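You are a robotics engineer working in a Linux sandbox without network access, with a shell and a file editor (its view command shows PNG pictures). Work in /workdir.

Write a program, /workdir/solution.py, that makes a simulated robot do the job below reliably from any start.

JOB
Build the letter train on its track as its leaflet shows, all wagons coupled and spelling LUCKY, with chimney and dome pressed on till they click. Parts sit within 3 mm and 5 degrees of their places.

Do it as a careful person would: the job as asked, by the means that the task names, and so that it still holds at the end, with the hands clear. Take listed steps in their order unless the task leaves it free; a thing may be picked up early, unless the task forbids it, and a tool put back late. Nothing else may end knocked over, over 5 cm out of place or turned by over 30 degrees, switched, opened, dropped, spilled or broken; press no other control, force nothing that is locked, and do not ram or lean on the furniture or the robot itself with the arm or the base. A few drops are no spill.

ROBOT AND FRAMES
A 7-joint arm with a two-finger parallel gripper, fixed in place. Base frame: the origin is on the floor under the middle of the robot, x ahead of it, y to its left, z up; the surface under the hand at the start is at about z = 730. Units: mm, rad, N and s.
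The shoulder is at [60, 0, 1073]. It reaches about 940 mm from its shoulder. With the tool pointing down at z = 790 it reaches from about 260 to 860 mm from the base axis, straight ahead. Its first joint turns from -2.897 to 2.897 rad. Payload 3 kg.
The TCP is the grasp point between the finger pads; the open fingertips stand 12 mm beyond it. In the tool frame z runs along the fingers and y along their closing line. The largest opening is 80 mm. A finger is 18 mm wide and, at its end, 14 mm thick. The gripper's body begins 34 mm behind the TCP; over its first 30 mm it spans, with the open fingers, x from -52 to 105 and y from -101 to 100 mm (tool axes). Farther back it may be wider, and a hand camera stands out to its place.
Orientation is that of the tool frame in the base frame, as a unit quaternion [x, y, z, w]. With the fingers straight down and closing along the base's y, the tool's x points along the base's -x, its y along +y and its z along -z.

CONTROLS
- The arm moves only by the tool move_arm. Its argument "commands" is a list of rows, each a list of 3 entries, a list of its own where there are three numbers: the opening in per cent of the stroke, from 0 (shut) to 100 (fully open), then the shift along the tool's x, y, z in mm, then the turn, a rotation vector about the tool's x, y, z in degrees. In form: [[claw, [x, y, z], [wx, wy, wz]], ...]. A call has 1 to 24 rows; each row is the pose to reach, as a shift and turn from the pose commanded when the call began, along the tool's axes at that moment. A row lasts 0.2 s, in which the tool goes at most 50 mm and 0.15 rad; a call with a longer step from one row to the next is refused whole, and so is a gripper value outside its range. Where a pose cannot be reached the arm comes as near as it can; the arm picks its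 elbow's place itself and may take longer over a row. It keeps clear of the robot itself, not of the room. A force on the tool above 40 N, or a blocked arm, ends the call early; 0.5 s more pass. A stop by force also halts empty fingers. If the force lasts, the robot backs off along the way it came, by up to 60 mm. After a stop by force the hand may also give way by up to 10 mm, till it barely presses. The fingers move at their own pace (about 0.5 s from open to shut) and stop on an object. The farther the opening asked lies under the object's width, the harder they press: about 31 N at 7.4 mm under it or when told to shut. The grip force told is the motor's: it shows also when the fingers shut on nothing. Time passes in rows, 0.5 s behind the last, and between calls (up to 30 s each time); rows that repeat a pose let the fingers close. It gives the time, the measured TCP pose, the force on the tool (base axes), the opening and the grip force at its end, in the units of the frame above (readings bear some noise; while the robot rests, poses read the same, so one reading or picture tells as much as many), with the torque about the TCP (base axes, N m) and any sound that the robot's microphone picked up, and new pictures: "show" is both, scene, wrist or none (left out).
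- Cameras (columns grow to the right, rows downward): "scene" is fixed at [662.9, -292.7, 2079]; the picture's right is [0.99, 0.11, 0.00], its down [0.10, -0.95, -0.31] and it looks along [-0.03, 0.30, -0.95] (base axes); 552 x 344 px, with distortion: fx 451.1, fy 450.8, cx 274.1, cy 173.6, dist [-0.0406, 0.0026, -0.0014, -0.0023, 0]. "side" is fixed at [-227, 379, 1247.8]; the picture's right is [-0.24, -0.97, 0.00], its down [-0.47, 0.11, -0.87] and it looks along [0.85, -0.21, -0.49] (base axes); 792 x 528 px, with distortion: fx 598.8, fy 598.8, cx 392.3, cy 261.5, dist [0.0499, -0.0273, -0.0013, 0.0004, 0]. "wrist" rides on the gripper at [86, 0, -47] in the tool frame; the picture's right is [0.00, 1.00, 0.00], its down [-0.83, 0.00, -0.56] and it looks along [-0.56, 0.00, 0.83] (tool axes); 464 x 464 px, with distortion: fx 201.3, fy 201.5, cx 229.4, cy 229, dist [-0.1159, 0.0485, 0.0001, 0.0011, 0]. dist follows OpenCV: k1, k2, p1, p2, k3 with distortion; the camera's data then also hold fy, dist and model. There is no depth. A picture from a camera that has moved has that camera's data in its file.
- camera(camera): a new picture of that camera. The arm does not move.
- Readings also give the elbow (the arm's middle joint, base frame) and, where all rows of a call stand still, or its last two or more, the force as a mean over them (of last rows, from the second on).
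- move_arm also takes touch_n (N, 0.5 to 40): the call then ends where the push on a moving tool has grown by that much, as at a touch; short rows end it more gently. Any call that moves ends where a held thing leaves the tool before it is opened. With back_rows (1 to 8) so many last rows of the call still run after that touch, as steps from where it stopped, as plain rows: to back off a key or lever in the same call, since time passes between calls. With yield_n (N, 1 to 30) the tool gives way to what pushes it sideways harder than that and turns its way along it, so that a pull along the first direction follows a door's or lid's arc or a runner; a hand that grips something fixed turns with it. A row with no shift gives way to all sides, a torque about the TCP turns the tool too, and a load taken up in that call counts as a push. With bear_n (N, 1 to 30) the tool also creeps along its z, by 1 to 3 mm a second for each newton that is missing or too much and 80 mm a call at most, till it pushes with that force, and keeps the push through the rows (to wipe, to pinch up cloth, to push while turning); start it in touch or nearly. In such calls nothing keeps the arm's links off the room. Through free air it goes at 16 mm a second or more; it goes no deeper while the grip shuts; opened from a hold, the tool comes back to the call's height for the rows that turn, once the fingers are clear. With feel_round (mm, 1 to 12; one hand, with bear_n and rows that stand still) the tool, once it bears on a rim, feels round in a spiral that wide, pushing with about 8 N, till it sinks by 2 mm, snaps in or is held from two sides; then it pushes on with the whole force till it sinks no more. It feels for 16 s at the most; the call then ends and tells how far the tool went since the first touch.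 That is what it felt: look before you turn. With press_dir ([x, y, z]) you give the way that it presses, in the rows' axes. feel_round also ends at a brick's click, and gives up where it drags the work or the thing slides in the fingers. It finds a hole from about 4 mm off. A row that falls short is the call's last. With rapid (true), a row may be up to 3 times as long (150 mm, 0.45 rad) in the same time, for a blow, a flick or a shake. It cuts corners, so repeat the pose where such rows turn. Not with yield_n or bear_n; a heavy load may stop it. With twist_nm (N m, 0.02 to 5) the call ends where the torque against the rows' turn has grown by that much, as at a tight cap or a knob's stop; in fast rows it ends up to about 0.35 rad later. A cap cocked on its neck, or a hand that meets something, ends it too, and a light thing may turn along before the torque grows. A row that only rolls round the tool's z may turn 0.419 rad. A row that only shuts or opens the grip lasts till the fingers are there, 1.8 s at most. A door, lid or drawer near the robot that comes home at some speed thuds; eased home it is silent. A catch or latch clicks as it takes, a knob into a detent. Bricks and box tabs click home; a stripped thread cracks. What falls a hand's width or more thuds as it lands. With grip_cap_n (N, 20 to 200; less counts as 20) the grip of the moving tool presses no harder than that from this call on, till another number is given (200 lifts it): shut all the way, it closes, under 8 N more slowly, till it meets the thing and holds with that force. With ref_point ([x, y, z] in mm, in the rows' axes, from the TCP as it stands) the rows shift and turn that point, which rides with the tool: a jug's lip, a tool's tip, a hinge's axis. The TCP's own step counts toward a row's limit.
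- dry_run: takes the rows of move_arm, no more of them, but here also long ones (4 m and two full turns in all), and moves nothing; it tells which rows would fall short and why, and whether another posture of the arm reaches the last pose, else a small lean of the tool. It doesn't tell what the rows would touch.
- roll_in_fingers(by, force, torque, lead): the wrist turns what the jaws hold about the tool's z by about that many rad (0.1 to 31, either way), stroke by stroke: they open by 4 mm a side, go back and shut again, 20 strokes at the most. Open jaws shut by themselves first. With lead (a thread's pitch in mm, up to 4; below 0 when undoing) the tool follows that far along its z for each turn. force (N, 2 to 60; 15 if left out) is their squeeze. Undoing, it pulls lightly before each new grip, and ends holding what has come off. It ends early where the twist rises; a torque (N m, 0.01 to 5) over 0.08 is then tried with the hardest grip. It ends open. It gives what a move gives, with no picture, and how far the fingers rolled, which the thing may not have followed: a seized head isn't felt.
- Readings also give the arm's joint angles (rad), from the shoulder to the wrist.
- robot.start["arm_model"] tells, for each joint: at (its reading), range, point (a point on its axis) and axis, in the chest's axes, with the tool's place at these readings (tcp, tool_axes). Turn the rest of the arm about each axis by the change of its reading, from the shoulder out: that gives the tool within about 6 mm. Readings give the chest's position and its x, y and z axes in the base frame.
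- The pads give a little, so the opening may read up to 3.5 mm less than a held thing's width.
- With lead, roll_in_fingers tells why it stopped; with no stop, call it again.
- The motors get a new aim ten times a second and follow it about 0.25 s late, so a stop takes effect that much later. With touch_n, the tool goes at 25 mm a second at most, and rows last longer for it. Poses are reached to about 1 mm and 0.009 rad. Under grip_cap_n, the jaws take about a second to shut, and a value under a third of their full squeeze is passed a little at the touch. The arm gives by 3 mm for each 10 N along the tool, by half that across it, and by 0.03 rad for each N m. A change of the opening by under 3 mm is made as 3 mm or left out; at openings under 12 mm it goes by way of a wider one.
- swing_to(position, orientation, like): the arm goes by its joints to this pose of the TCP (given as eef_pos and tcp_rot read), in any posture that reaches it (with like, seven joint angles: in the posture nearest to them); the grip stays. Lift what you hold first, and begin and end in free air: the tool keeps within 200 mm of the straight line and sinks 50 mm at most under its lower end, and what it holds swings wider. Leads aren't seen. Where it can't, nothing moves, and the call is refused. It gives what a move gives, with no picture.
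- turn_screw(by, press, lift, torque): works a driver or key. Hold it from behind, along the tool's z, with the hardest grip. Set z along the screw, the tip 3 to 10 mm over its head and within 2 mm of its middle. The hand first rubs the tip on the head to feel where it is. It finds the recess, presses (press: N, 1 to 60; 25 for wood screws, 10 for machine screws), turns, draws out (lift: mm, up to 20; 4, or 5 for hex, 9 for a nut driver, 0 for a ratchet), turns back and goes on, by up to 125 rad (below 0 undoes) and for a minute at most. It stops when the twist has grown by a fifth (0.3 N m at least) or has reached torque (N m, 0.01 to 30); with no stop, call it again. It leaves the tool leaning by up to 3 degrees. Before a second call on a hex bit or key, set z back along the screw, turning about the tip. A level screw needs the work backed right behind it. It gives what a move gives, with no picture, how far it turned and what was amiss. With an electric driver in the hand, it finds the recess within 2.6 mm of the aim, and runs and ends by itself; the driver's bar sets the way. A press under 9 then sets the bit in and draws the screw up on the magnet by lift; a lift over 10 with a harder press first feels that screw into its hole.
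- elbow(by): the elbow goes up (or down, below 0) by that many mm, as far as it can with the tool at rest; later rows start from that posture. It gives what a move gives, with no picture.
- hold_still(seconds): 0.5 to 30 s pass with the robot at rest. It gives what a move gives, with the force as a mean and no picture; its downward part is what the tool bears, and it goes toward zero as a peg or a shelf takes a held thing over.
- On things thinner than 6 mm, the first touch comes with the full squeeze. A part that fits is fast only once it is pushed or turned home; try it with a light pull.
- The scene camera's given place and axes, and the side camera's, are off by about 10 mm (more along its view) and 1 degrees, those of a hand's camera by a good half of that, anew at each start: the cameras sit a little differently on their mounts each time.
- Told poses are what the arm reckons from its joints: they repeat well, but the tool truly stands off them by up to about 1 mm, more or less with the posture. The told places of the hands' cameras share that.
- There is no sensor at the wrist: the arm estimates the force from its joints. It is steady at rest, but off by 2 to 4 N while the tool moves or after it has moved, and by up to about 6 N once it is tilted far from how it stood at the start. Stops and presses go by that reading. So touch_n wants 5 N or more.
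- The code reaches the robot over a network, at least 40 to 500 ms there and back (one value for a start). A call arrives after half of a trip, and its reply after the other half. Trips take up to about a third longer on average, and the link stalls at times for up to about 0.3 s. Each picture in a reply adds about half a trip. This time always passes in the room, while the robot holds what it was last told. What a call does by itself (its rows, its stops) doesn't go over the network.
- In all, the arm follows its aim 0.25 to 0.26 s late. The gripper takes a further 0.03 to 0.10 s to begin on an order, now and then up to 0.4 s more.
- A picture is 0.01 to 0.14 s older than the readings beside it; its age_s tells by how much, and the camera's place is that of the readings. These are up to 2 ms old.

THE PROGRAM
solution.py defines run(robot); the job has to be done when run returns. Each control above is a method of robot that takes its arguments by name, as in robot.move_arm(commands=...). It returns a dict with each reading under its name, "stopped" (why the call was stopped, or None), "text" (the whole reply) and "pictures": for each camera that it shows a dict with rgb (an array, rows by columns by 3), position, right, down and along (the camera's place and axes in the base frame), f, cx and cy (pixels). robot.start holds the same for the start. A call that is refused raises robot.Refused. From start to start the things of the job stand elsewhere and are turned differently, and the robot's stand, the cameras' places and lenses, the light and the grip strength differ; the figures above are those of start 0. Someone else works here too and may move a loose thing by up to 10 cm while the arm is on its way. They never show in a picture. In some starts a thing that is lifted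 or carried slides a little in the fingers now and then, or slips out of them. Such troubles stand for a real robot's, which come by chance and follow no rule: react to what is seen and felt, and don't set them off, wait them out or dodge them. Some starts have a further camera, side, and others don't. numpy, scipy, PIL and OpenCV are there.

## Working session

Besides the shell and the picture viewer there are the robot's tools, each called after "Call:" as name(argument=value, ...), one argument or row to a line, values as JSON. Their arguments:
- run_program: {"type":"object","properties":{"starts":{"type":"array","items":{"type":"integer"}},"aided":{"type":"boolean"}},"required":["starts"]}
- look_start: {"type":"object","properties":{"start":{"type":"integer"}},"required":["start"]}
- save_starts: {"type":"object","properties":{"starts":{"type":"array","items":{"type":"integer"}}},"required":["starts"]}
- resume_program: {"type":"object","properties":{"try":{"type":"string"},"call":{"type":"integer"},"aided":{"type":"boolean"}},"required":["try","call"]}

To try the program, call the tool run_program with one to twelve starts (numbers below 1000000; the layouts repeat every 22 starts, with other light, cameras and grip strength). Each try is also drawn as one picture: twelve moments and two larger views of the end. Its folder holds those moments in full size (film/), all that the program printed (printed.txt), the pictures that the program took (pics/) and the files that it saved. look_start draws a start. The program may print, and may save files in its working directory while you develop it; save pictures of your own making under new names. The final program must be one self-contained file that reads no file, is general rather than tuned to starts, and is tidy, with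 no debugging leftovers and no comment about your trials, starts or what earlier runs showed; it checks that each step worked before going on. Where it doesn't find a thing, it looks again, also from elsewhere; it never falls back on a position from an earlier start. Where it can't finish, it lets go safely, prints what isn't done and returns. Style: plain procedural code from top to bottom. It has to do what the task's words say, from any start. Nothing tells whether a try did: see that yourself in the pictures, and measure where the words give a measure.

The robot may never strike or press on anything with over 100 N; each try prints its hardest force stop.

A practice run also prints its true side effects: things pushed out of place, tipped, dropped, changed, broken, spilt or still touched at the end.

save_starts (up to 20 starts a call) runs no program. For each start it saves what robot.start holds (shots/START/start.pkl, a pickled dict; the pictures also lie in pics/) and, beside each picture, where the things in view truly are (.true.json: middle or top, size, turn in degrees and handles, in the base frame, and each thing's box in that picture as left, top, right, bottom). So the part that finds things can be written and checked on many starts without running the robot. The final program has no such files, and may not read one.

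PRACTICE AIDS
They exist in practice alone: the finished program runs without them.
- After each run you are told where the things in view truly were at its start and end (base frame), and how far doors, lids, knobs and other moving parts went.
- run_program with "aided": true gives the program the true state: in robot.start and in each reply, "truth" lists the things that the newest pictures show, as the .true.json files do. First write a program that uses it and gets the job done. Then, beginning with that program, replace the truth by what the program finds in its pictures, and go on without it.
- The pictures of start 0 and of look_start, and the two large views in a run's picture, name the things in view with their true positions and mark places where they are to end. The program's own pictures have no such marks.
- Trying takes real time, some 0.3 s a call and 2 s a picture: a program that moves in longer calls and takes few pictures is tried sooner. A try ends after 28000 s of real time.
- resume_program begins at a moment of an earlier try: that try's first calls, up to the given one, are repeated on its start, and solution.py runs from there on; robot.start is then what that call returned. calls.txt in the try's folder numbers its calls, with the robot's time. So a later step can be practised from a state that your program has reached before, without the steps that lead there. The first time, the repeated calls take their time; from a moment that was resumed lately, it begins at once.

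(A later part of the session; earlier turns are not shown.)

```bash
cd /workdir && cat src/a_head.py src/b_models.py
```

```text
"""Builds the letter train on its track.

Every thing on the table is found by fitting a solid model to the hand camera's
pictures. Each part is then gripped, seated and checked, in the leaflet's order.
Lengths are in mm, and poses are 4 x 4 matrices in the base frame.
"""
from itertools import combinations
from types import SimpleNamespace as Bag

import cv2
import numpy as np
from scipy import ndimage
from scipy.spatial import ConvexHull
from scipy.spatial.transform import Rotation

X, Y, Z = np.eye(3)
TABLE = 730.0
BOARD_TOP = 17.0
DECK = 21.5
PAINTS = "table board wood pale black red orange yellow green blue purple".split()
GREY, BOARD, WOOD, PALE, BLACK, RED, ORANGE, YELLOW, GREEN, BLUE, PURPLE, UNKNOWN = range(12)


# ---------------------------------------------------------------- frames

def unit(v):
    v = np.asarray(v, float)
    return v / np.maximum(np.linalg.norm(v, axis=-1, keepdims=True), 1e-12)


def length(v):
    return np.linalg.norm(v, axis=-1)


def frame(position=(0, 0, 0), rotation=np.eye(3)):
    """One pose, or a stack of poses where the arguments are stacks."""
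    position, rotation = np.asarray(position, float), np.asarray(rotation, float)
    pose = np.zeros(np.broadcast_shapes(position.shape[:-1], rotation.shape[:-2]) + (4, 4))
    pose[..., :3, :3], pose[..., :3, 3], pose[..., 3, 3] = rotation, position, 1
    return pose


def rotation_of(vector):
    vector = np.array(vector, float)
    return Rotation.from_rotvec(vector.reshape(-1, 3)).as_matrix().reshape(vector.shape + (3,))


def vector_of(rotation):
    vectors = Rotation.from_matrix(np.array(rotation).reshape(-1, 3, 3)).as_rotvec()
    return vectors.reshape(rotation.shape[:-1])


def turn(axis, degrees):
    return rotation_of(np.radians(degrees)[..., None] * unit(axis))


def twist(step):
    return frame(step[..., :3], rotation_of(step[..., 3:]))


def untwist(pose):
    return np.concatenate([pose[..., :3, 3], vector_of(pose[..., :3, :3])], -1)


def inverse(pose):
    back = np.swapaxes(pose[..., :3, :3], -1, -2)
    return frame(-(back @ pose[..., :3, 3:])[..., 0], back)


def apply(pose, points):
    points = np.asarray(points, float)
    moved = np.atleast_2d(points) @ np.swapaxes(pose[..., :3, :3], -1, -2) + pose[..., None, :3, 3]
    return moved[..., 0, :] if points.ndim == 1 else moved


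def shifted(pose, by):
    return frame(pose[..., :3, 3] + by, pose[..., :3, :3])


def gap(a, b):
    """Distance and angle in degrees between poses."""
    trace = (a[..., :3, :3] * b[..., :3, :3]).sum((-1, -2))
    return length(a[..., :3, 3] - b[..., :3, 3]), np.degrees(np.arccos(np.clip((trace - 1) / 2, -1, 1)))


def grid(*ranges):
    return np.stack(np.meshgrid(*ranges, indexing="ij"), -1).reshape(-1, len(ranges)).astype(float)


# ---------------------------------------------------------------- solid models

DIRECTIONS = np.array([(np.sqrt(1 - z * z) * np.cos(2.39996 * i), np.sqrt(1 - z * z) * np.sin(2.39996 * i), z)
                       for i, z in enumerate(np.linspace(-.996, .996, 260))])


def loft(rings, paint=None):
    """The convex solid through a series of outlines."""
    rings = np.array(rings, float)
    levels, count = rings.shape[:2]
    following = np.roll(rings, -1, 1)
    walls = unit(np.cross(following[1:] - rings[:-1], rings[1:] - following[:-1]))
    caps = unit(np.cross(rings, following).sum(1)[[0, -1]])
    normals = np.vstack([caps[:1], walls.reshape(-1, 3), caps[1:]])
    anchors = np.vstack([rings[0, :1], rings[:-1].reshape(-1, 3), rings[-1, :1]])
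    normals *= np.sign(((anchors - rings.mean((0, 1))) * normals).sum(1))[:, None]
    walls = normals[1:-1].reshape(levels - 1, count, 3)
    bands = np.concatenate([np.tile(normals[0], (1, count, 1)), walls, np.tile(normals[-1], (1, count, 1))])
    around = np.stack([rings, following, bands[:-1], bands[1:]], 2).reshape(-1, 4, 3)
    along = np.stack([rings[:-1], rings[1:], walls, np.roll(walls, 1, 1)], 2).reshape(-1, 4, 3)
    return Bag(corners=rings.reshape(-1, 3), planes=np.c_[normals, -(normals * anchors).sum(1)],
               edges=np.vstack([around, along]), paint=paint, flat=False)


def rect(x0, x1, y0, y1, z):
    return [(x0, y0, z), (x1, y0, z), (x1, y1, z), (x0, y1, z)]


def box(x0, x1, y0, y1, z0, z1, paint=None):
    return loft([rect(x0, x1, y0, y1, z0), rect(x0, x1, y0, y1, z1)], paint)


def circle(centre, axis, radius, count=12):
    angle = 2 * np.pi * np.arange(count)[:, None] / count
    spokes = np.cos(angle) * np.roll(axis, 1) + np.sin(angle) * np.roll(axis, 2)
    return np.array(centre) + radius * (1 + 3.3 / count ** 2) * spokes


def lathe(centre, axis, profile, paint=None, count=20):
    return loft([circle(centre + height * axis, axis, radius, count) for height, radius in profile], paint)


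def patch(outline, normal, paint):
    """A mark on a face: a window, a hub, or the mouth of a hole."""
    outline = np.array(outline, float)
    solid = loft([outline - .02 * normal, outline + .02 * normal], paint)
    normals = np.tile(normal, (len(outline), 1))
    solid.edges, solid.flat = np.stack([outline, np.roll(outline, -1, 0), normals, normals], 1), True
    return solid


def plug(x, y, depth):
    return loft([rect(1.5 - x, x - 1.5, 1.5 - y, y - 1.5, -depth), rect(-x, x, -y, y, 2.4 - depth),
                 rect(-x, x, -y, y, 0)])


def peg(x, radius, foot, top):
    return lathe((x, 0, 0), Z, [(foot, radius), (top - 1, radius), (top, radius - .8)], count=16)


def depth_outside(model, points):
    """About how far each point lies outside the model; negative within it."""
    beyond = points @ model.planes[:, :3].T + model.planes[:, 3]
    return np.maximum.reduceat(beyond, model.starts, axis=-1).min(-1)


def cast(model, origins, rays):
    """How far along each ray the model begins (inf at a miss), and at which of its planes."""
    normals = model.planes[:, :3].astype(np.float32)
    beyond = np.atleast_2d(origins).astype(np.float32) @ normals.T + model.planes[:, 3].astype(np.float32)
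    rate = np.atleast_2d(rays).astype(np.float32) @ normals.T
    rate[np.abs(rate) < 1e-6] = 1e-6
    crossing = -beyond / rate
    entries = np.where(rate < 0, crossing, -1e9)
    enter = np.maximum.reduceat(entries, model.starts, axis=1)
    leave = np.minimum.reduceat(np.where(rate > 0, crossing, 1e9), model.starts, axis=1)
    depth = np.where((enter < leave) & (leave > 0), enter, np.inf).min(1)
    return depth, (entries == depth[:, None]).argmax(1)


def sample_skin(model, spacing):
    """Evenly spread points on the model, with their normals, paints and areas."""
    found = []
    for axis in range(3):
        counts = np.ceil((model.high - model.low) / spacing).astype(int)
        counts[axis] = 1
        cells = (model.high - model.low) / counts
        origins = model.low + (grid(*map(np.arange, counts)) + .5) * cells
        for way in (np.eye(3)[axis], -np.eye(3)[axis]):
            depth, plane = cast(model, origins - 600 * way, way)
            normals = model.planes[plane, :3]
            keep = np.isfinite(depth) & (np.abs(normals).argmax(1) == axis)
            found.append(((origins[keep] + (depth[keep, None] - 600) * way), normals[keep],
                          model.paints[plane[keep]], cells.prod() / cells[axis] / np.abs(normals[keep, axis])))
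    return Bag(**dict(zip(("points", "normals", "paints", "areas"), map(np.concatenate, zip(*found)))))


def sample_edges(model, solids, spacing):
    """Points on the edges that can show in a picture, with the normals on either side."""
    edges = np.vstack([solid.edges for solid in solids])
    flat = np.concatenate([[solid.flat] * len(solid.edges) for solid in solids])
    span = length(edges[:, 1] - edges[:, 0])
    counts = np.maximum(np.round(span / spacing), 1).astype(int)
    which = np.repeat(np.arange(len(edges)), counts)
    part = np.concatenate([(np.arange(count) + .5) / count for count in counts])[:, None]
    start, end, left, right = edges[which].transpose(1, 0, 2)
    points, tangents = start + part * (end - start), unit(end - start)
    across = np.cross(tangents, left)
    buried = sum(depth_outside(model, points + .15 * (np.cos(a) * left + np.sin(a) * across)) < 0
                 for a in (np.arange(12) + .37) * np.pi / 6)
    sharp = (left * right).sum(1) < .87
    keep = np.where(flat[which], buried < 9, np.where(sharp, (buried != 6) & (buried < 11), buried <= 6))
    return Bag(points=points[keep], tangents=tangents[keep], left=left[keep], right=right[keep],
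               sharp=(sharp | flat[which])[keep], share=(span / counts)[which][keep])


def sample_aspects(model, count):
    """For each direction of DIRECTIONS: the area that the model shows, and points that fill it evenly."""
    scatter = (.5 + np.arange(3 * count)[:, None] * (.7548776662, .5698402910)) % 1
    areas, points, paints = [], [], []
    for way in DIRECTIONS:
        across = np.linalg.svd(way[None])[2][1:]
        outline = model.corners @ across.T
        low, size = outline.min(0), np.ptp(outline, axis=0)
        origins = (low + scatter * size) @ across + 600 * way
        depth, plane = cast(model, origins, -way)
        hits = np.flatnonzero(np.isfinite(depth))
        areas.append(size.prod() * len(hits) / len(scatter))
        hits = np.resize(hits, count)
        points.append(origins[hits] - depth[hits, None] * way)
        paints.append(model.paints[plane[hits]])
    return Bag(areas=np.array(areas), points=np.array(points, np.float32), paints=np.array(paints))


def join(paint, solids):
    corners = np.vstack([solid.corners for solid in solids])
    paints = [PAINTS.index(solid.paint or paint) for solid in solids]
    low, high = corners.min(0), corners.max(0)
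    return Bag(paint=PAINTS.index(paint), corners=corners, low=low, high=high, middle=(low + high) / 2,
               radius=length(corners - (low + high) / 2).max(), planes=np.vstack([solid.planes for solid in solids]),
               starts=np.cumsum([0] + [len(solid.planes) for solid in solids[:-1]]),
               paints=np.repeat(paints, [len(solid.planes) for solid in solids]),
               hulls=[solid.corners for solid, paint in zip(solids, paints) if paint >= BLACK])


def assemble(paint, solids, spacing=2.0, twins=(0,), flat=False, tenon=None, slots=()):
    """A model of several solids. twins are the turns about z that leave it the same.

    A flat thing stays level on the table, and is known by the table around it too.
    A tenon is given by its half length, half width and depth.
    """
    solids = solids + ([plug(*tenon)] if tenon else [])
    model = join(paint, solids)
    model.tenon, model.slots, model.grips = tenon and tenon[:2], slots, None
    model.flat, model.twins, model.round = flat, frame(rotation=turn(Z, np.array(twins))), len(twins) > 2
    model.edges = sample_edges(model, solids, spacing)
    model.skin = sample_skin(model, 1.8)
    model.probes = sample_skin(model, np.sqrt(model.skin.areas.sum() / 420))
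    (x0, y0, _), (x1, y1, _) = model.low - 25, model.high + 25
    model.aspects = sample_aspects(join(paint, solids + [box(x0, x1, y0, y1, -1, 0, "table")] * flat), 400 if flat else 128)
    return model


def running_gear(half, axles):
    """Body, wheels and coupling pin of a vehicle; x points to the rear, and z = 0 is under the wheels."""
    solids = [box(-half, half, -18, 18, 9, 27.7), box(half, half + 13.8, -5, 5, 9, 12.2), peg(half + 9, 2.5, 12.2, 22)]
    for x, side in grid(axles, (-1, 1)):
        solids.append(lathe((x, 0, 10.9), side * Y, [(18, 10.8), (22.1, 10.8), (22.7, 10.2)], "black"))
        solids.append(patch(circle((x, side * 22.7, 10.9), Y, 4), side * Y, "pale"))
    return solids


def letter(paint, outlines, twins=(0,)):
    """A letter on its foot plate; it reads from -y, and z = 0 is under the plate."""
    strokes = [loft([[(x, y, z) for x, z in outline] for y in (-6.87, 6.87)]) for outline in outlines]
    return assemble(paint, [box(-23, 23, -9, 9, 0, 4.5)] + strokes, twins=twins, tenon=(12, 4, 10))


def make_models():
    def bar(x0, x1, z0, z1):
        return [(x0, z0), (x1, z0), (x1, z1), (x0, z1)]

    def mirrored(outlines):
        return outlines + [[(-x, z) for x, z in outline] for outline in outlines]

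    def board(half, slots):
        mouths = [patch(rect(x - dx - .3, x + dx + .3, 50.7 - dy, 51.3 + dy, BOARD_TOP), Z, "black")
                  for x, (dx, dy) in slots]
        return assemble("board", [box(-half, half, -95, 95, 0, BOARD_TOP)] + mouths, 5, flat=True, slots=slots)

    top, any_turn = 52.6, np.arange(0, 360, 15)
    mouth = patch(circle((0, 0, 0), Z, 3.5), -Z, "black")
    arch = [(-23.9, 0)] + [(23.9 * y, 12.6 - 5.2 * y * y) for y in np.linspace(-1, 1, 11)] + [(23.9, 0)]
    crown = [(11.4 + 8 * np.sin(a), 8.5 * np.cos(a) ** .86) for a in np.radians([0, 20, 40, 60, 80])]
    return {
        "track": assemble("wood", [
            box(-271.8, 271.8, -45, 45, 1.8, DECK), box(-248.4, -235.3, -29.6, 29.6, DECK, 44.9, "red"),
            box(257, 268.5, -29.5, 29.5, DECK, 32.7), patch(rect(-235.3, 245.8, 17, 24, DECK), Z, "wood"),
            patch(rect(-235.3, 245.8, -24, -17, DECK), Z, "wood")], 4, flat=True),
        "engine board": board(160, [(-92, (15, 6)), (10, (7, 10)), (99, (7, 10))]),
        "letter board": board(190, [(x, (12, 4)) for x in range(-140, 141, 70)]),
        "leaflet": assemble("pale", [loft([[(x, 0, 0), (x, 141, 263), (x, 143, 262), (x, 2.5, 0)] for x in (-212, 212)]),
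                                     box(-212, 212, 2, 140, 0, 2)], 6, flat=True),
        "chassis": assemble("red", running_gear(50.9, (-33, 0, 33)) + [
            patch(rect(-35.3, -4.7, -6.3, 6.3, 27.7), Z, "red"),
            patch(rect(23.7, 38.3, -10.3, 10.3, 27.7), Z, "red")]),
        "wagon": assemble("blue", running_gear(28, (-15, 15)) + [
            lathe((-37, 0, 0), Z, [(14, 7.25), (19, 7.25)]), box(-32, -28, -4.1, 4.1, 14, 19),
            patch(circle((-37, 0, 19), Z, 3.2), Z, "blue"), patch(rect(-12.3, 12.3, -4.3, 4.3, 27.7), Z, "blue")]),
        "boiler": assemble("green", [
            lathe((0, 0, 19.9), X, [(-30, 17), (30, 17)], count=32), box(-27.75, 27.75, -10.65, 10.65, 0, 10),
            box(-27.75, 27.75, -8, 8, 28, 37.5), peg(-18.2, 3.2, 37.5, 46), peg(10.7, 3.2, 37.5, 46),
            lathe((0, 0, 19.9), X, [(-30, 14.5), (-31, 14.5), (-32.6, 8.3)], "pale", 24)], tenon=(15, 6, 10)),
        "cab": assemble("red", [
            box(-17.85, 17.85, -18.85, 18.85, 0, 51.7), patch(rect(-7.3, 7.3, -10.3, 10.3, 51.7), Z, "red")] + [
            patch([(x, side * 18.85, z) for x, z in bar(-11.2, 11.2, 25.5, 44.3)], side * Y, "pale")
            for side in (-1, 1)], twins=(0, 180), tenon=(7, 10, 10)),
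        "roof": assemble("black", [loft([[(x, y, z) for y, z in arch] for x in (-20.9, 20.9)])],
                         twins=(0, 180), tenon=(7, 10, 8)),
        "chimney": assemble("black", [
            lathe((0, 0, 0), Z, [(0, 7.35), (19, 7.35)], count=24),
            lathe((0, 0, 0), Z, [(19, 7.35), (26.7, 10.3), (29, 10.3)], count=24), mouth], 1.5, any_turn),
        "dome": assemble("yellow", [lathe((0, 0, 0), Z, [(0, 8.5)] + crown, count=24), mouth], 1.5, any_turn),
        "L": letter("red", [bar(-16.7, -5.1, 4.5, top), bar(-5.1, 18.9, 4.5, 15.3)]),
        "U": letter("orange", [[(-12, 4.5), (12, 4.5), (6, 15.6), (-6, 15.6)]] + mirrored([
            [(9.1, 18.7), (19.9, 12.7), (19.9, top), (9.1, top)],
            [(6, 15.6), (12, 4.5), (19.9, 12.7), (9.1, 18.7)]]), (0, 180)),
        "C": letter("yellow", [
            [(-11, 4.5), (19, 4.5), (19, 15.3), (-5, 15.3)], [(-11, 4.5), (-5, 15.3), (-8, 18.3), (-19, 12.5)],
            [(-19, 12.5), (-8, 18.3), (-8, 38.9), (-19, 44.6)], [(-19, 44.6), (-8, 38.9), (-5, 41.9), (-11, top)],
            [(-5, 41.9), (19, 41.9), (19, top), (-11, top)]]),
        "K": letter("green", [bar(-18.7, -8.1, 4.5, top), [(-10, 15.4), (19.7, top), (5.9, top), (-10, 31.5)],
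                              [(7.7, 4.5), (22.7, 4.5), (-10, 37.8), (-10, 24.8)]]),
        "Y": letter("purple", [bar(-5.8, 5.8, 4.5, 24.8)] + mirrored([
            [(5.8, 24.8), (21.8, top), (9, top), (0, 35.2), (0, 24.8)]]), (0, 180)),
    }
```

```bash
cd /workdir && cat src/c1_camera.py src/c2_colour.py src/c3_edges.py src/c4_find.py
```

```text
# ---------------------------------------------------------------- pictures

def make_view(picture):
    axes = np.c_[picture["right"], picture["down"], picture["along"]]
    told = frame(picture["position"], Rotation.from_matrix(axes).as_matrix())
    image = cv2.GaussianBlur(picture["rgb"].astype(np.float32), (0, 0), .6)
    return Bag(told=told, pose=told, image=image, size=np.array(image.shape[1::-1]),
               focal=np.array([picture["f"], picture["fy"]]), centre=np.array([picture["cx"], picture["cy"]]),
               distortion=np.array(picture["dist"], float))


def project(view, points):
    """Pixels of points given in the camera's frame."""
    depth = np.maximum(points[..., 2], 1e-3)
    x, y = np.clip(points[..., 0] / depth, -2, 2), np.clip(points[..., 1] / depth, -2, 2)
    k1, k2, p1, p2 = view.distortion[:4].tolist()
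    square = x * x + y * y
    factor = 1 + square * (k1 + k2 * square) + 2 * (p1 * y + p2 * x)
    return np.stack([x * factor + p2 * square, y * factor + p1 * square], -1) * view.focal + view.centre


def rays_of(view, pixels):
    """Lines of sight through pixels, in the camera's frame."""
    rays = np.ones(pixels.shape[:-1] + (3,))
    rays[..., :2] = (pixels - view.centre) / view.focal
    for _ in range(5):
        rays[..., :2] += (pixels - project(view, rays)) / view.focal
    return unit(rays)


def look_up(image, pixels, outside=0):
    """The image's values at pixels, interpolated."""
    flat = pixels.reshape(-1, 2).astype(np.float32)
    flat = np.resize(flat, (len(flat) // 1024 + 1, 1024, 2))
    values = cv2.remap(image, flat, None, cv2.INTER_LINEAR, borderMode=cv2.BORDER_CONSTANT, borderValue=outside)
    return values.reshape((-1,) + image.shape[2:])[:pixels.size // 2].reshape(pixels.shape[:-1] + image.shape[2:])


def chroma_of(image):
    logs = np.log(image + 4)
    return logs[..., [0, 2]] - logs[..., 1:2]


def find_white(views):
    """The colour cast of a camera: the chroma that its grey pixels gather at."""
    chroma = np.vstack([chroma_of(view.image[::4, ::4]).reshape(-1, 2) for view in views])
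    white = np.zeros(2)
    for radius in (.2, .14, .1, .08, .07):
        near = chroma[length(chroma - white) < radius]
        white = near.mean(0) if len(near) else white
    return white


def label_pixels(view, white):
    """Tells each pixel's paint by its hue and depth of colour; greys by how bright they are in their surroundings."""
    chroma = chroma_of(view.image) - white
    hue, depth = np.degrees(np.arctan2(chroma[..., 1], chroma[..., 0])), length(chroma)
    labels = np.select(
        [depth < .13, (hue > -86) & (hue < -32) & (depth < .41), (hue > -71) & (hue < -32) & (depth < .76), depth < .27,
         hue < -175, hue < -108, hue < -69, hue < -32, hue < 25, hue < 95],
        [GREY, BOARD, WOOD, GREY, BLUE, GREEN, YELLOW, ORANGE, RED, PURPLE], BLUE).astype(np.uint8)
    light = np.log(view.image[..., 1] + 4) - np.select([labels == BOARD, labels == WOOD], [.23, .34], 0)
    usable = ((labels <= WOOD) & ~view.hidden)[::4, ::4]
    coarse = light[::4, ::4].astype(np.float32)
    usual = np.median(coarse[usable]) if usable.any() else 4.7
    around = np.full_like(coarse, usual)
    for _ in range(2):
        weight = (usable & (np.abs(coarse - around) < .35)).astype(np.float32)
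        around = (cv2.GaussianBlur(coarse * weight, (0, 0), 8) + .02 * usual) / (cv2.GaussianBlur(weight, (0, 0), 8) + .02)
    light -= cv2.resize(around, light.shape[::-1])
    labels[(labels == GREY) & (light < -.36) | (light < -1.1) & (depth < .45)] = BLACK
    labels[(depth < .25) & (light > .3)] = PALE
    labels[view.hidden] = UNKNOWN
    view.labels = labels


def agreement(paint):
    """What a pixel of each label says for or against that paint being there."""
    says = np.full(12, -.4 if paint > PALE else 0, np.float32)
    says[[GREY, BOARD, WOOD, PALE]] = -1
    says[BLACK], says[UNKNOWN], says[paint] = -.3, 0, 1
    for one, other, value in ((ORANGE, WOOD, -.3), (WOOD, ORANGE, .5), (WOOD, BOARD, -.5), (PALE, GREY, -.3),
                              (BLACK, GREY, -.6), (GREY, BLACK, 0), (GREY, PALE, 0), (GREY, BOARD, -.6)):
        if paint == one:
            says[other] = value
    return says


def draw_hulls(mask, view, pose, hulls):
    for corners in hulls:
        points = apply(inverse(view.pose) @ pose, corners)
        if (points[:, 2] > .35 * length(points)).all():
            cv2.fillConvexPoly(mask, cv2.convexHull(np.round(project(view, points)).astype(np.int32)), 1)


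def gather_evidence(views, model, others):
    """Per view, maps of the evidence for each of the model's paints, leaving out what the others explain."""
    paints = np.unique(model.aspects.paints)
    evidence = []
    for view in views:
        taken = np.zeros(view.labels.shape, np.uint8)
        for other in others:
            draw_hulls(taken, view, other.pose, other.model.hulls)
        labels = np.where(cv2.dilate(taken, np.ones((4, 4))), UNKNOWN, view.labels)
        maps = np.vstack([cv2.GaussianBlur(agreement(paint)[labels], (0, 0), 1) for paint in paints])
        offsets = np.zeros(len(PAINTS))
        offsets[paints] = np.arange(len(paints)) * view.size[1]
        evidence.append(Bag(view=view, maps=maps, offsets=offsets))
    return evidence


def read_evidence(item, points, paints):
    pixels = project(item.view, points)
    inside = (points[..., 2] > 20) & (pixels > 0).all(-1) & (pixels < item.view.size - 1).all(-1)
    pixels[..., 1] += item.offsets[paints]
    return look_up(item.maps, pixels) * inside


def rate(model, poses, evidence):
    """For each pose: the area of its silhouettes that shows the right paint, less that which doesn't."""
    total = np.zeros(len(poses))
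    for item in evidence:
        seen = (inverse(item.view.pose) @ poses).astype(np.float32)
        toward = -(apply(seen, model.middle)[:, None] @ seen[:, :3, :3])[:, 0]
        aspect = (toward @ DIRECTIONS.T).argmax(1)
        points = model.aspects.points[aspect] @ np.swapaxes(seen[:, :3, :3], 1, 2) + seen[:, None, :3, 3]
        total += read_evidence(item, points, model.aspects.paints[aspect]).mean(1) * model.aspects.areas[aspect]
    return total / len(evidence)


def climb(model, poses, evidence, stages):
    """Improves the best of the poses by random steps; a stage is (poses kept, step in mm, step in degrees)."""
    random = np.random.default_rng(0)
    free = (1, 1, 0, 0, 0, 1) if model.flat else 1
    scores = np.concatenate([rate(model, poses[first:first + 2000], evidence) for first in range(0, len(poses), 2000)])
    for keep, shift, degrees in stages:
        best = np.argsort(-scores)[:keep]
        poses, scores = poses[best], scores[best]
        for _ in range(3):
            steps = random.normal(size=(4, len(poses), 6)) * np.repeat((shift, np.radians(degrees)), 3) * free
            steps[0, :, 3:], steps[1, :, :3] = 0, 0
            tried = poses @ frame(model.middle) @ twist(steps) @ frame(-model.middle)
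            rated = rate(model, tried.reshape(-1, 4, 4), evidence).reshape(4, -1)
            pick = rated.argmax(0), np.arange(len(poses))
            better = rated[pick] > scores
            poses[better], scores[better] = tried[pick][better], rated[pick][better]
    order = np.argsort(-scores)
    return poses[order], scores[order]


def stiffness(shift, degrees):
    """How firmly a pose is known, from its likely error along and about the thing's own axes."""
    return np.diag(1 / np.r_[np.broadcast_to(shift, 3), np.radians(np.broadcast_to(degrees, 3))] ** 2)


def adjoint(pose):
    rotation, position = pose[:3, :3], pose[:3, 3]
    return np.block([[rotation, np.cross(position, rotation.T).T], [np.zeros((3, 3)), rotation]])


def visible_edges(view, model, pose, others):
    """Indices of the model's edge points that the view shows, and which of them are on an outline."""
    edges, eye = model.edges, apply(inverse(pose), view.pose[:3, 3])
    toward = unit(eye - edges.points)
    left, right = (toward * edges.left).sum(1), (toward * edges.right).sum(1)
    outline = left * right < 0
    points = apply(inverse(view.pose) @ pose, edges.points)
    pixels = project(view, points)
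    index = np.flatnonzero(np.where(edges.sharp, np.maximum(left, right) > .05, outline) & (points[:, 2] > 20)
                           & (pixels > 4).all(1) & (pixels < view.size - 5).all(1))
    index = index[~view.hidden[tuple(pixels[index].astype(int).T[::-1])]]
    for body, body_pose, slack in [(model, pose, .6)] + [(other.model, other.pose, 1.5) for other in others]:
        relative = inverse(body_pose) @ pose
        origin, targets = apply(relative, eye), apply(relative, edges.points[index])
        rays = unit(targets - origin)
        near = np.flatnonzero(length(np.cross(rays, body.middle - origin)) < body.radius)
        if len(near):
            index = np.delete(index, near[cast(body, origin, rays[near])[0] < length(targets[near] - origin) - slack])
    return index, outline[index]


def match_edges(view, model, pose, index, reach):
    """Seeks the picture's edge across each edge point: its offset in pixels, and how the pose would move it."""
    seen = inverse(view.pose) @ pose
    local = model.edges.points[index]
    pixels = project(view, apply(seen, local))
    rates = np.stack([(project(view, apply(seen, local + .02 * axis)) - pixels) / .02 for axis in np.eye(3)], 2)
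    along = (rates @ model.edges.tangents[index, :, None])[..., 0]
    span, along = length(along) * model.edges.share[index], unit(along)
    across = along[:, ::-1] * (-1, 1)
    offsets = np.arange(-reach - 1, reach + 1.01, .5)
    samples = pixels[:, None] + offsets[:, None] * across[:, None]
    profile = sum(look_up(view.image, samples + aside * along[:, None]) for aside in (-.8, 0, .8)) / 3
    slope = length(profile[:, 3:] - profile[:, :-3]) / 1.5
    offsets, middle = offsets[2:-3] + .25, slope[:, 1:-1]
    peaks = (middle >= slope[:, :-2]) & (middle > slope[:, 2:])
    best = (peaks * middle / (middle + 15) * np.exp(-.5 * (offsets / (.6 * reach)) ** 2)).argmax(1)
    rows = np.arange(len(best))
    before, peak, after = slope[rows, best], slope[rows, best + 1], slope[rows, best + 2]
    offset = offsets[best] + .25 * (before - after) / np.minimum(before - 2 * peak + after, -1e-6)
    push = (across[:, None] @ rates)[:, 0]
    return Bag(offset=np.where(peaks[rows, best], offset, reach), rates=np.c_[push, np.cross(local, push)], span=span,
               clear=peaks[rows, best] * peak ** 2 / (peak ** 2 + 7 ** 2))


def edge_equations(view, model, pose, index, reach):
    """Normal equations for a small twist of the pose, allowing for the view's own small error."""
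    match = match_edges(view, model, pose, index, reach)
    weight = 3 * match.clear * np.minimum(match.span / 2.5, 1) / (1 + (match.offset / (.4 * reach)) ** 2) ** 2
    matrix, vector = match.rates.T @ (match.rates * weight[:, None]), match.rates.T @ (weight * match.offset)
    lever = adjoint(inverse(pose) @ view.pose)
    soften = np.linalg.inv(np.eye(6) + matrix @ lever @ np.linalg.inv(stiffness(.12, .03)) @ lever.T)
    return soften @ matrix, soften @ vector, lever


def refine(model, pose, views, others=(), firm=None, reaches=(5, 4, 3, 2, 2)):
    """The pose that lays the model's edges on the pictures', held to the given pose by firm."""
    firm = stiffness(8, 20) if firm is None else firm
    start, visible = pose, []
    for count, reach in enumerate(reaches):
        if count % 2 == 0:
            visible = [(view, visible_edges(view, model, pose, others)[0]) for view in views]
        matrix, vector = firm.copy(), -firm @ untwist(inverse(start) @ pose)
        for view, index in visible:
            if len(index) > 4:
                more_matrix, more_vector, _ = edge_equations(view, model, pose, index, reach)
                matrix, vector = matrix + more_matrix, vector + more_vector
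        pose = pose @ twist(np.linalg.solve(matrix, vector))
    return pose


def edge_support(model, pose, views, others=()):
    """The length of edges found where the pose puts them, less a share of those missing; and the share found."""
    found, expected = 0, 1e-6
    for view in views:
        index, outline = visible_edges(view, model, pose, others)
        if len(index) > 4:
            match = match_edges(view, model, pose, index, 2)
            found += (match.span * match.clear * np.exp(-(match.offset / .8) ** 2)).sum()
            expected += (match.span * np.where(outline, 1, .6)).sum()
    return found - .35 * expected, found / expected


# ---------------------------------------------------------------- finding things

PADS = np.array([(3, -44.6, 3.3), (3, 44.6, 3.3)])
LEVEL = stiffness((30, 30, .6), (.06, .06, 10))
ROTATIONS = Rotation.random(1500, random_state=1).as_matrix()
FLIPS = frame(rotation=[np.eye(3), *(turn(axis, angle) for axis in (X, Y, Z) for angle in (90, 180, 270)),
                        *(turn(axis, 180) for axis in (X + Y, X - Y))])


def placed(cell, *besides):
    """The things whose poses are known, other than the given ones."""
    return [thing for thing in cell.things if thing.pose is not None and not any(thing is one for one in besides)]


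def prepare(cell, view):
    """Brings a picture of the hand camera in line with what is known of its mount and colour cast."""
    view.pose = view.told @ cell.mount
    tool = view.told @ inverse(cell.lens)
    hidden = np.zeros(view.image.shape[:2], np.uint8)
    draw_hulls(hidden, view, tool, [solid.corners for solid in hand_solids(view.width, 1)[:6]])
    palm = project(view, apply(inverse(view.pose) @ tool, grid([20], np.arange(-90, 91, 10), [-33])))
    cv2.fillPoly(hidden, [np.vstack([palm, view.size * (2, 2), view.size * (-1, 2)]).astype(np.int32)], 1)
    view.hidden = cv2.dilate(hidden, np.ones((5, 5))) > 0
    label_pixels(view, cell.white)
    rays = rays_of(view, grid(np.arange(0, view.size[1], 4), np.arange(0, view.size[0], 4))[:, ::-1] + 1.5)
    for thing in placed(cell):
        if thing.model.paint in (BOARD, WOOD):
            seen = inverse(thing.pose) @ view.pose
            wooden = np.isfinite(cast(thing.model, seen[:3, 3], rays @ seen[:3, :3].T)[0]).astype(np.uint8)
            wooden = cv2.resize(cv2.erode(wooden.reshape(-1, (view.size[0] + 3) // 4), None), view.size)
            view.labels[(wooden > 0) & (view.labels == GREY)] = BLACK
    return view


def mount_from_pads(cell, views):
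    """A first correction of the hand camera's mount, from where the dark pads of the open fingers show."""
    light = np.array([view.image.max(2) / np.percentile(view.image[380:].max(2), 80) for view in views])
    dark = cv2.morphologyEx((np.percentile(light, 85, axis=0) < .5).astype(np.uint8), cv2.MORPH_OPEN, np.ones((5, 5)))
    dark[:265], dark[390:] = 0, 0
    count, _, stats, centres = cv2.connectedComponentsWithStats(dark)
    if count < 3:
        return np.eye(4)
    centres = centres[1 + np.argsort(-stats[1:, cv2.CC_STAT_AREA])[:2]]
    centres, shift = centres[np.argsort(centres[:, 0])], np.zeros(3)
    pads = apply(inverse(cell.lens), PADS)
    for _ in range(4):
        now = project(views[0], pads - shift).ravel()
        rates = np.stack([project(views[0], pads - shift - axis).ravel() - now for axis in np.eye(3)], 1)
        shift = shift + np.linalg.lstsq(rates, centres.ravel() - now, rcond=None)[0]
    return frame(shift) if length(shift) < 35 else np.eye(4)


def refine_mount(cell, views, reaches):
    """Fits the hand camera's mount and the poses of all things together."""
    things, first = placed(cell), cell.mount
    for count, reach in enumerate(reaches):
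        if count % 2 == 0:
            visible = [(number, view, visible_edges(view, thing.model, thing.pose, placed(cell, thing))[0])
                       for number, thing in enumerate(things) for view in facing(views, thing.model, thing.pose, 8)]
        matrix, vector = np.zeros((6 + 6 * len(things),) * 2), np.zeros(6 + 6 * len(things))
        matrix[:6, :6] = stiffness(2, .6)
        vector[:6] = -matrix[:6, :6] @ untwist(inverse(first) @ cell.mount)
        for number, thing in enumerate(things):
            own = slice(6 + 6 * number, 12 + 6 * number)
            matrix[own, own] = LEVEL if thing.model.flat else stiffness(3, 6)
            if thing.model.flat:
                vector[own] = -LEVEL @ untwist(inverse(levelled(thing.pose)) @ thing.pose)
        for number, view, index in visible:
            if len(index) > 4:
                more_matrix, more_vector, lever = edge_equations(view, things[number].model, things[number].pose, index, reach)
                link, own = np.c_[-lever, np.eye(6)], np.r_[0:6, 6 + 6 * number:12 + 6 * number]
                matrix[np.ix_(own, own)] += link.T @ more_matrix @ link
                vector[own] += link.T @ more_vector
        steps = twist(np.linalg.solve(matrix, vector).reshape(-1, 6))
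        cell.mount = cell.mount @ steps[0]
        for thing, step in zip(things, steps[1:]):
            thing.pose = thing.pose @ step
        for view in views:
            view.pose = view.told @ cell.mount


def levelled(pose):
    return frame((*pose[:2, 3], TABLE), turn(Z, np.degrees(np.arctan2(pose[1, 0], pose[0, 0]))))


def facing(views, model, pose, count):
    """The views that show the most of a thing."""
    shown = []
    for view in views:
        points = apply(inverse(view.pose) @ pose, model.probes.points[::7])
        pixels = np.clip(project(view, points), 0, view.size - 1).astype(int)
        free = (pixels > 0).all(1) & (pixels < view.size - 1).all(1) & ~view.hidden[pixels[:, 1], pixels[:, 0]]
        shown.append((free * (points[:, 2] > 20) / length(points)).mean())
    return [views[index] for index in np.argsort(shown)[::-1][:count] if shown[index] > .25 * max(shown) > 0]


def find_flat(model, views, guesses, others):
    """The best place for a flat thing near any of the guesses, and the share of it that the pictures bear out."""
    evidence = gather_evidence(views, model, others)
    poses, scores = climb(model, guesses, evidence, [(150, 15, 4), (40, 8, 2), (10, 4, 1), (5, 2, .5)])
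    return poses[0], scores[0] / model.aspects.areas.max()


def level_poses(origin, xs, ys, headings):
    x, y, heading = grid(xs, ys, headings).T
    return origin @ frame(np.c_[x, y, 0 * x], turn(Z, heading))


def colour_peaks(model, evidence, bench, count):
    """Places over the bench at which the views agree on the model's main paint."""
    ranges = np.arange(-680, 620, 7), np.arange(-400, 200, 7), np.arange(7, 100, 12)
    points = apply(bench, grid(*ranges))
    votes, watchers = 0, 1
    for item in evidence:
        seen = apply(inverse(item.view.pose), points).astype(np.float32)
        says = read_evidence(item, seen, model.paint) * np.minimum(300 / length(seen), 1) ** 2
        votes, watchers = votes + says, watchers + np.abs(says)
    votes = np.maximum(votes / watchers - .2, 0).reshape([len(values) for values in ranges])
    votes = ndimage.gaussian_filter(votes, .3 * model.radius / np.array([7, 7, 12]), mode="constant")
    peaks = np.flatnonzero((votes == ndimage.maximum_filter(votes, (5, 5, 9))) & (votes > max(.2 * votes.max(), .002)))
    return points[peaks[np.argsort(-votes.ravel()[peaks])[:count]]]


def distinct(model, poses, count):
    """The first of the poses that differ from one another."""
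    kept = []
    for pose in poses:
        distances, angles = gap(pose @ model.twins, np.array(kept).reshape(-1, 1, 4, 4))
        if len(kept) < count and not ((distances < 7) & (angles < 20)).any():
            kept.append(pose)
    return kept


def judge(model, pose, views, others, evidence):
    """How well a pose explains the pictures: a merit to compare poses by, and the shares of paint and edges found."""
    area = rate(model, pose[None], evidence)[0]
    shown = rate(model, pose[None], [Bag(view=item.view, maps=np.abs(item.maps), offsets=item.offsets) for item in evidence])[0]
    gain, edges = edge_support(model, pose, views, others)
    scale = sum(view.focal[0] / length(apply(pose, model.middle) - view.pose[:3, 3]) for view in views)
    return Bag(pose=pose, merit=area / 8 + gain / scale, paint=area / max(shown, 1), edges=edges,
               shown=shown / model.aspects.areas.mean())


def best_fit(model, poses, views, others, evidence):
    fits = [judge(model, refine(model, pose, views, others), views, others, evidence) for pose in poses]
    return max(fits, key=lambda fit: fit.merit)


def search_near(model, place, views, others, evidence):
    """The best pose of a part near a place, however it is turned."""
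    views = facing(views, model, frame(place - model.middle), 6)
    evidence = [item for item in evidence if any(item.view is view for view in views)]
    if not views:
        return None
    rotations = np.vstack([ROTATIONS[:300 if model.round else None], turn(Z, np.arange(0, 360, 10))])
    poses = frame(place, rotations) @ frame(-model.middle)
    poses = climb(model, poses, evidence[:4], [(200, 4, 8), (60, 3, 8), (30, 2, 5)])[0]
    flipped = poses[0] @ frame(model.middle) @ FLIPS @ frame(-model.middle)
    poses = np.vstack([distinct(model, poses, 8), flipped])
    poses, scores = climb(model, poses, evidence, [(20, 3, 6), (20, 2, 4), (12, 1, 3), (12, .7, 2)])
    fit = best_fit(model, distinct(model, poses[scores >= scores[0] - .2 * abs(scores[0])], 5), views, others, evidence)
    upright = frame(apply(fit.pose, model.middle), levelled(fit.pose)[:3, :3]) @ frame(-model.middle)
    grounded = [frame((*upright[:2, 3], height), upright[:3, :3]) for height in (TABLE - model.low[2], TABLE + BOARD_TOP)]
    return best_fit(model, [fit.pose, fit.pose @ frame(rotation=turn(Z, 180)), *grounded], views, others, evidence)


def search(cell, thing, views, tries=3):
    """The best fit of a part anywhere on the bench, among the pixels that no other thing explains."""
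    others = placed(cell, thing)
    evidence = gather_evidence(views, thing.model, others)
    fits = [search_near(thing.model, place, views, others, evidence)
            for place in colour_peaks(thing.model, evidence, cell.bench, tries)]
    heights = map_heights(cell, 4, [thing])
    resting = [fit for fit in fits if fit and headroom(heights, fit.pose[None], thing.model.probes.points)[0] < 8]
    return max(resting, key=lambda fit: fit.merit, default=None)
```

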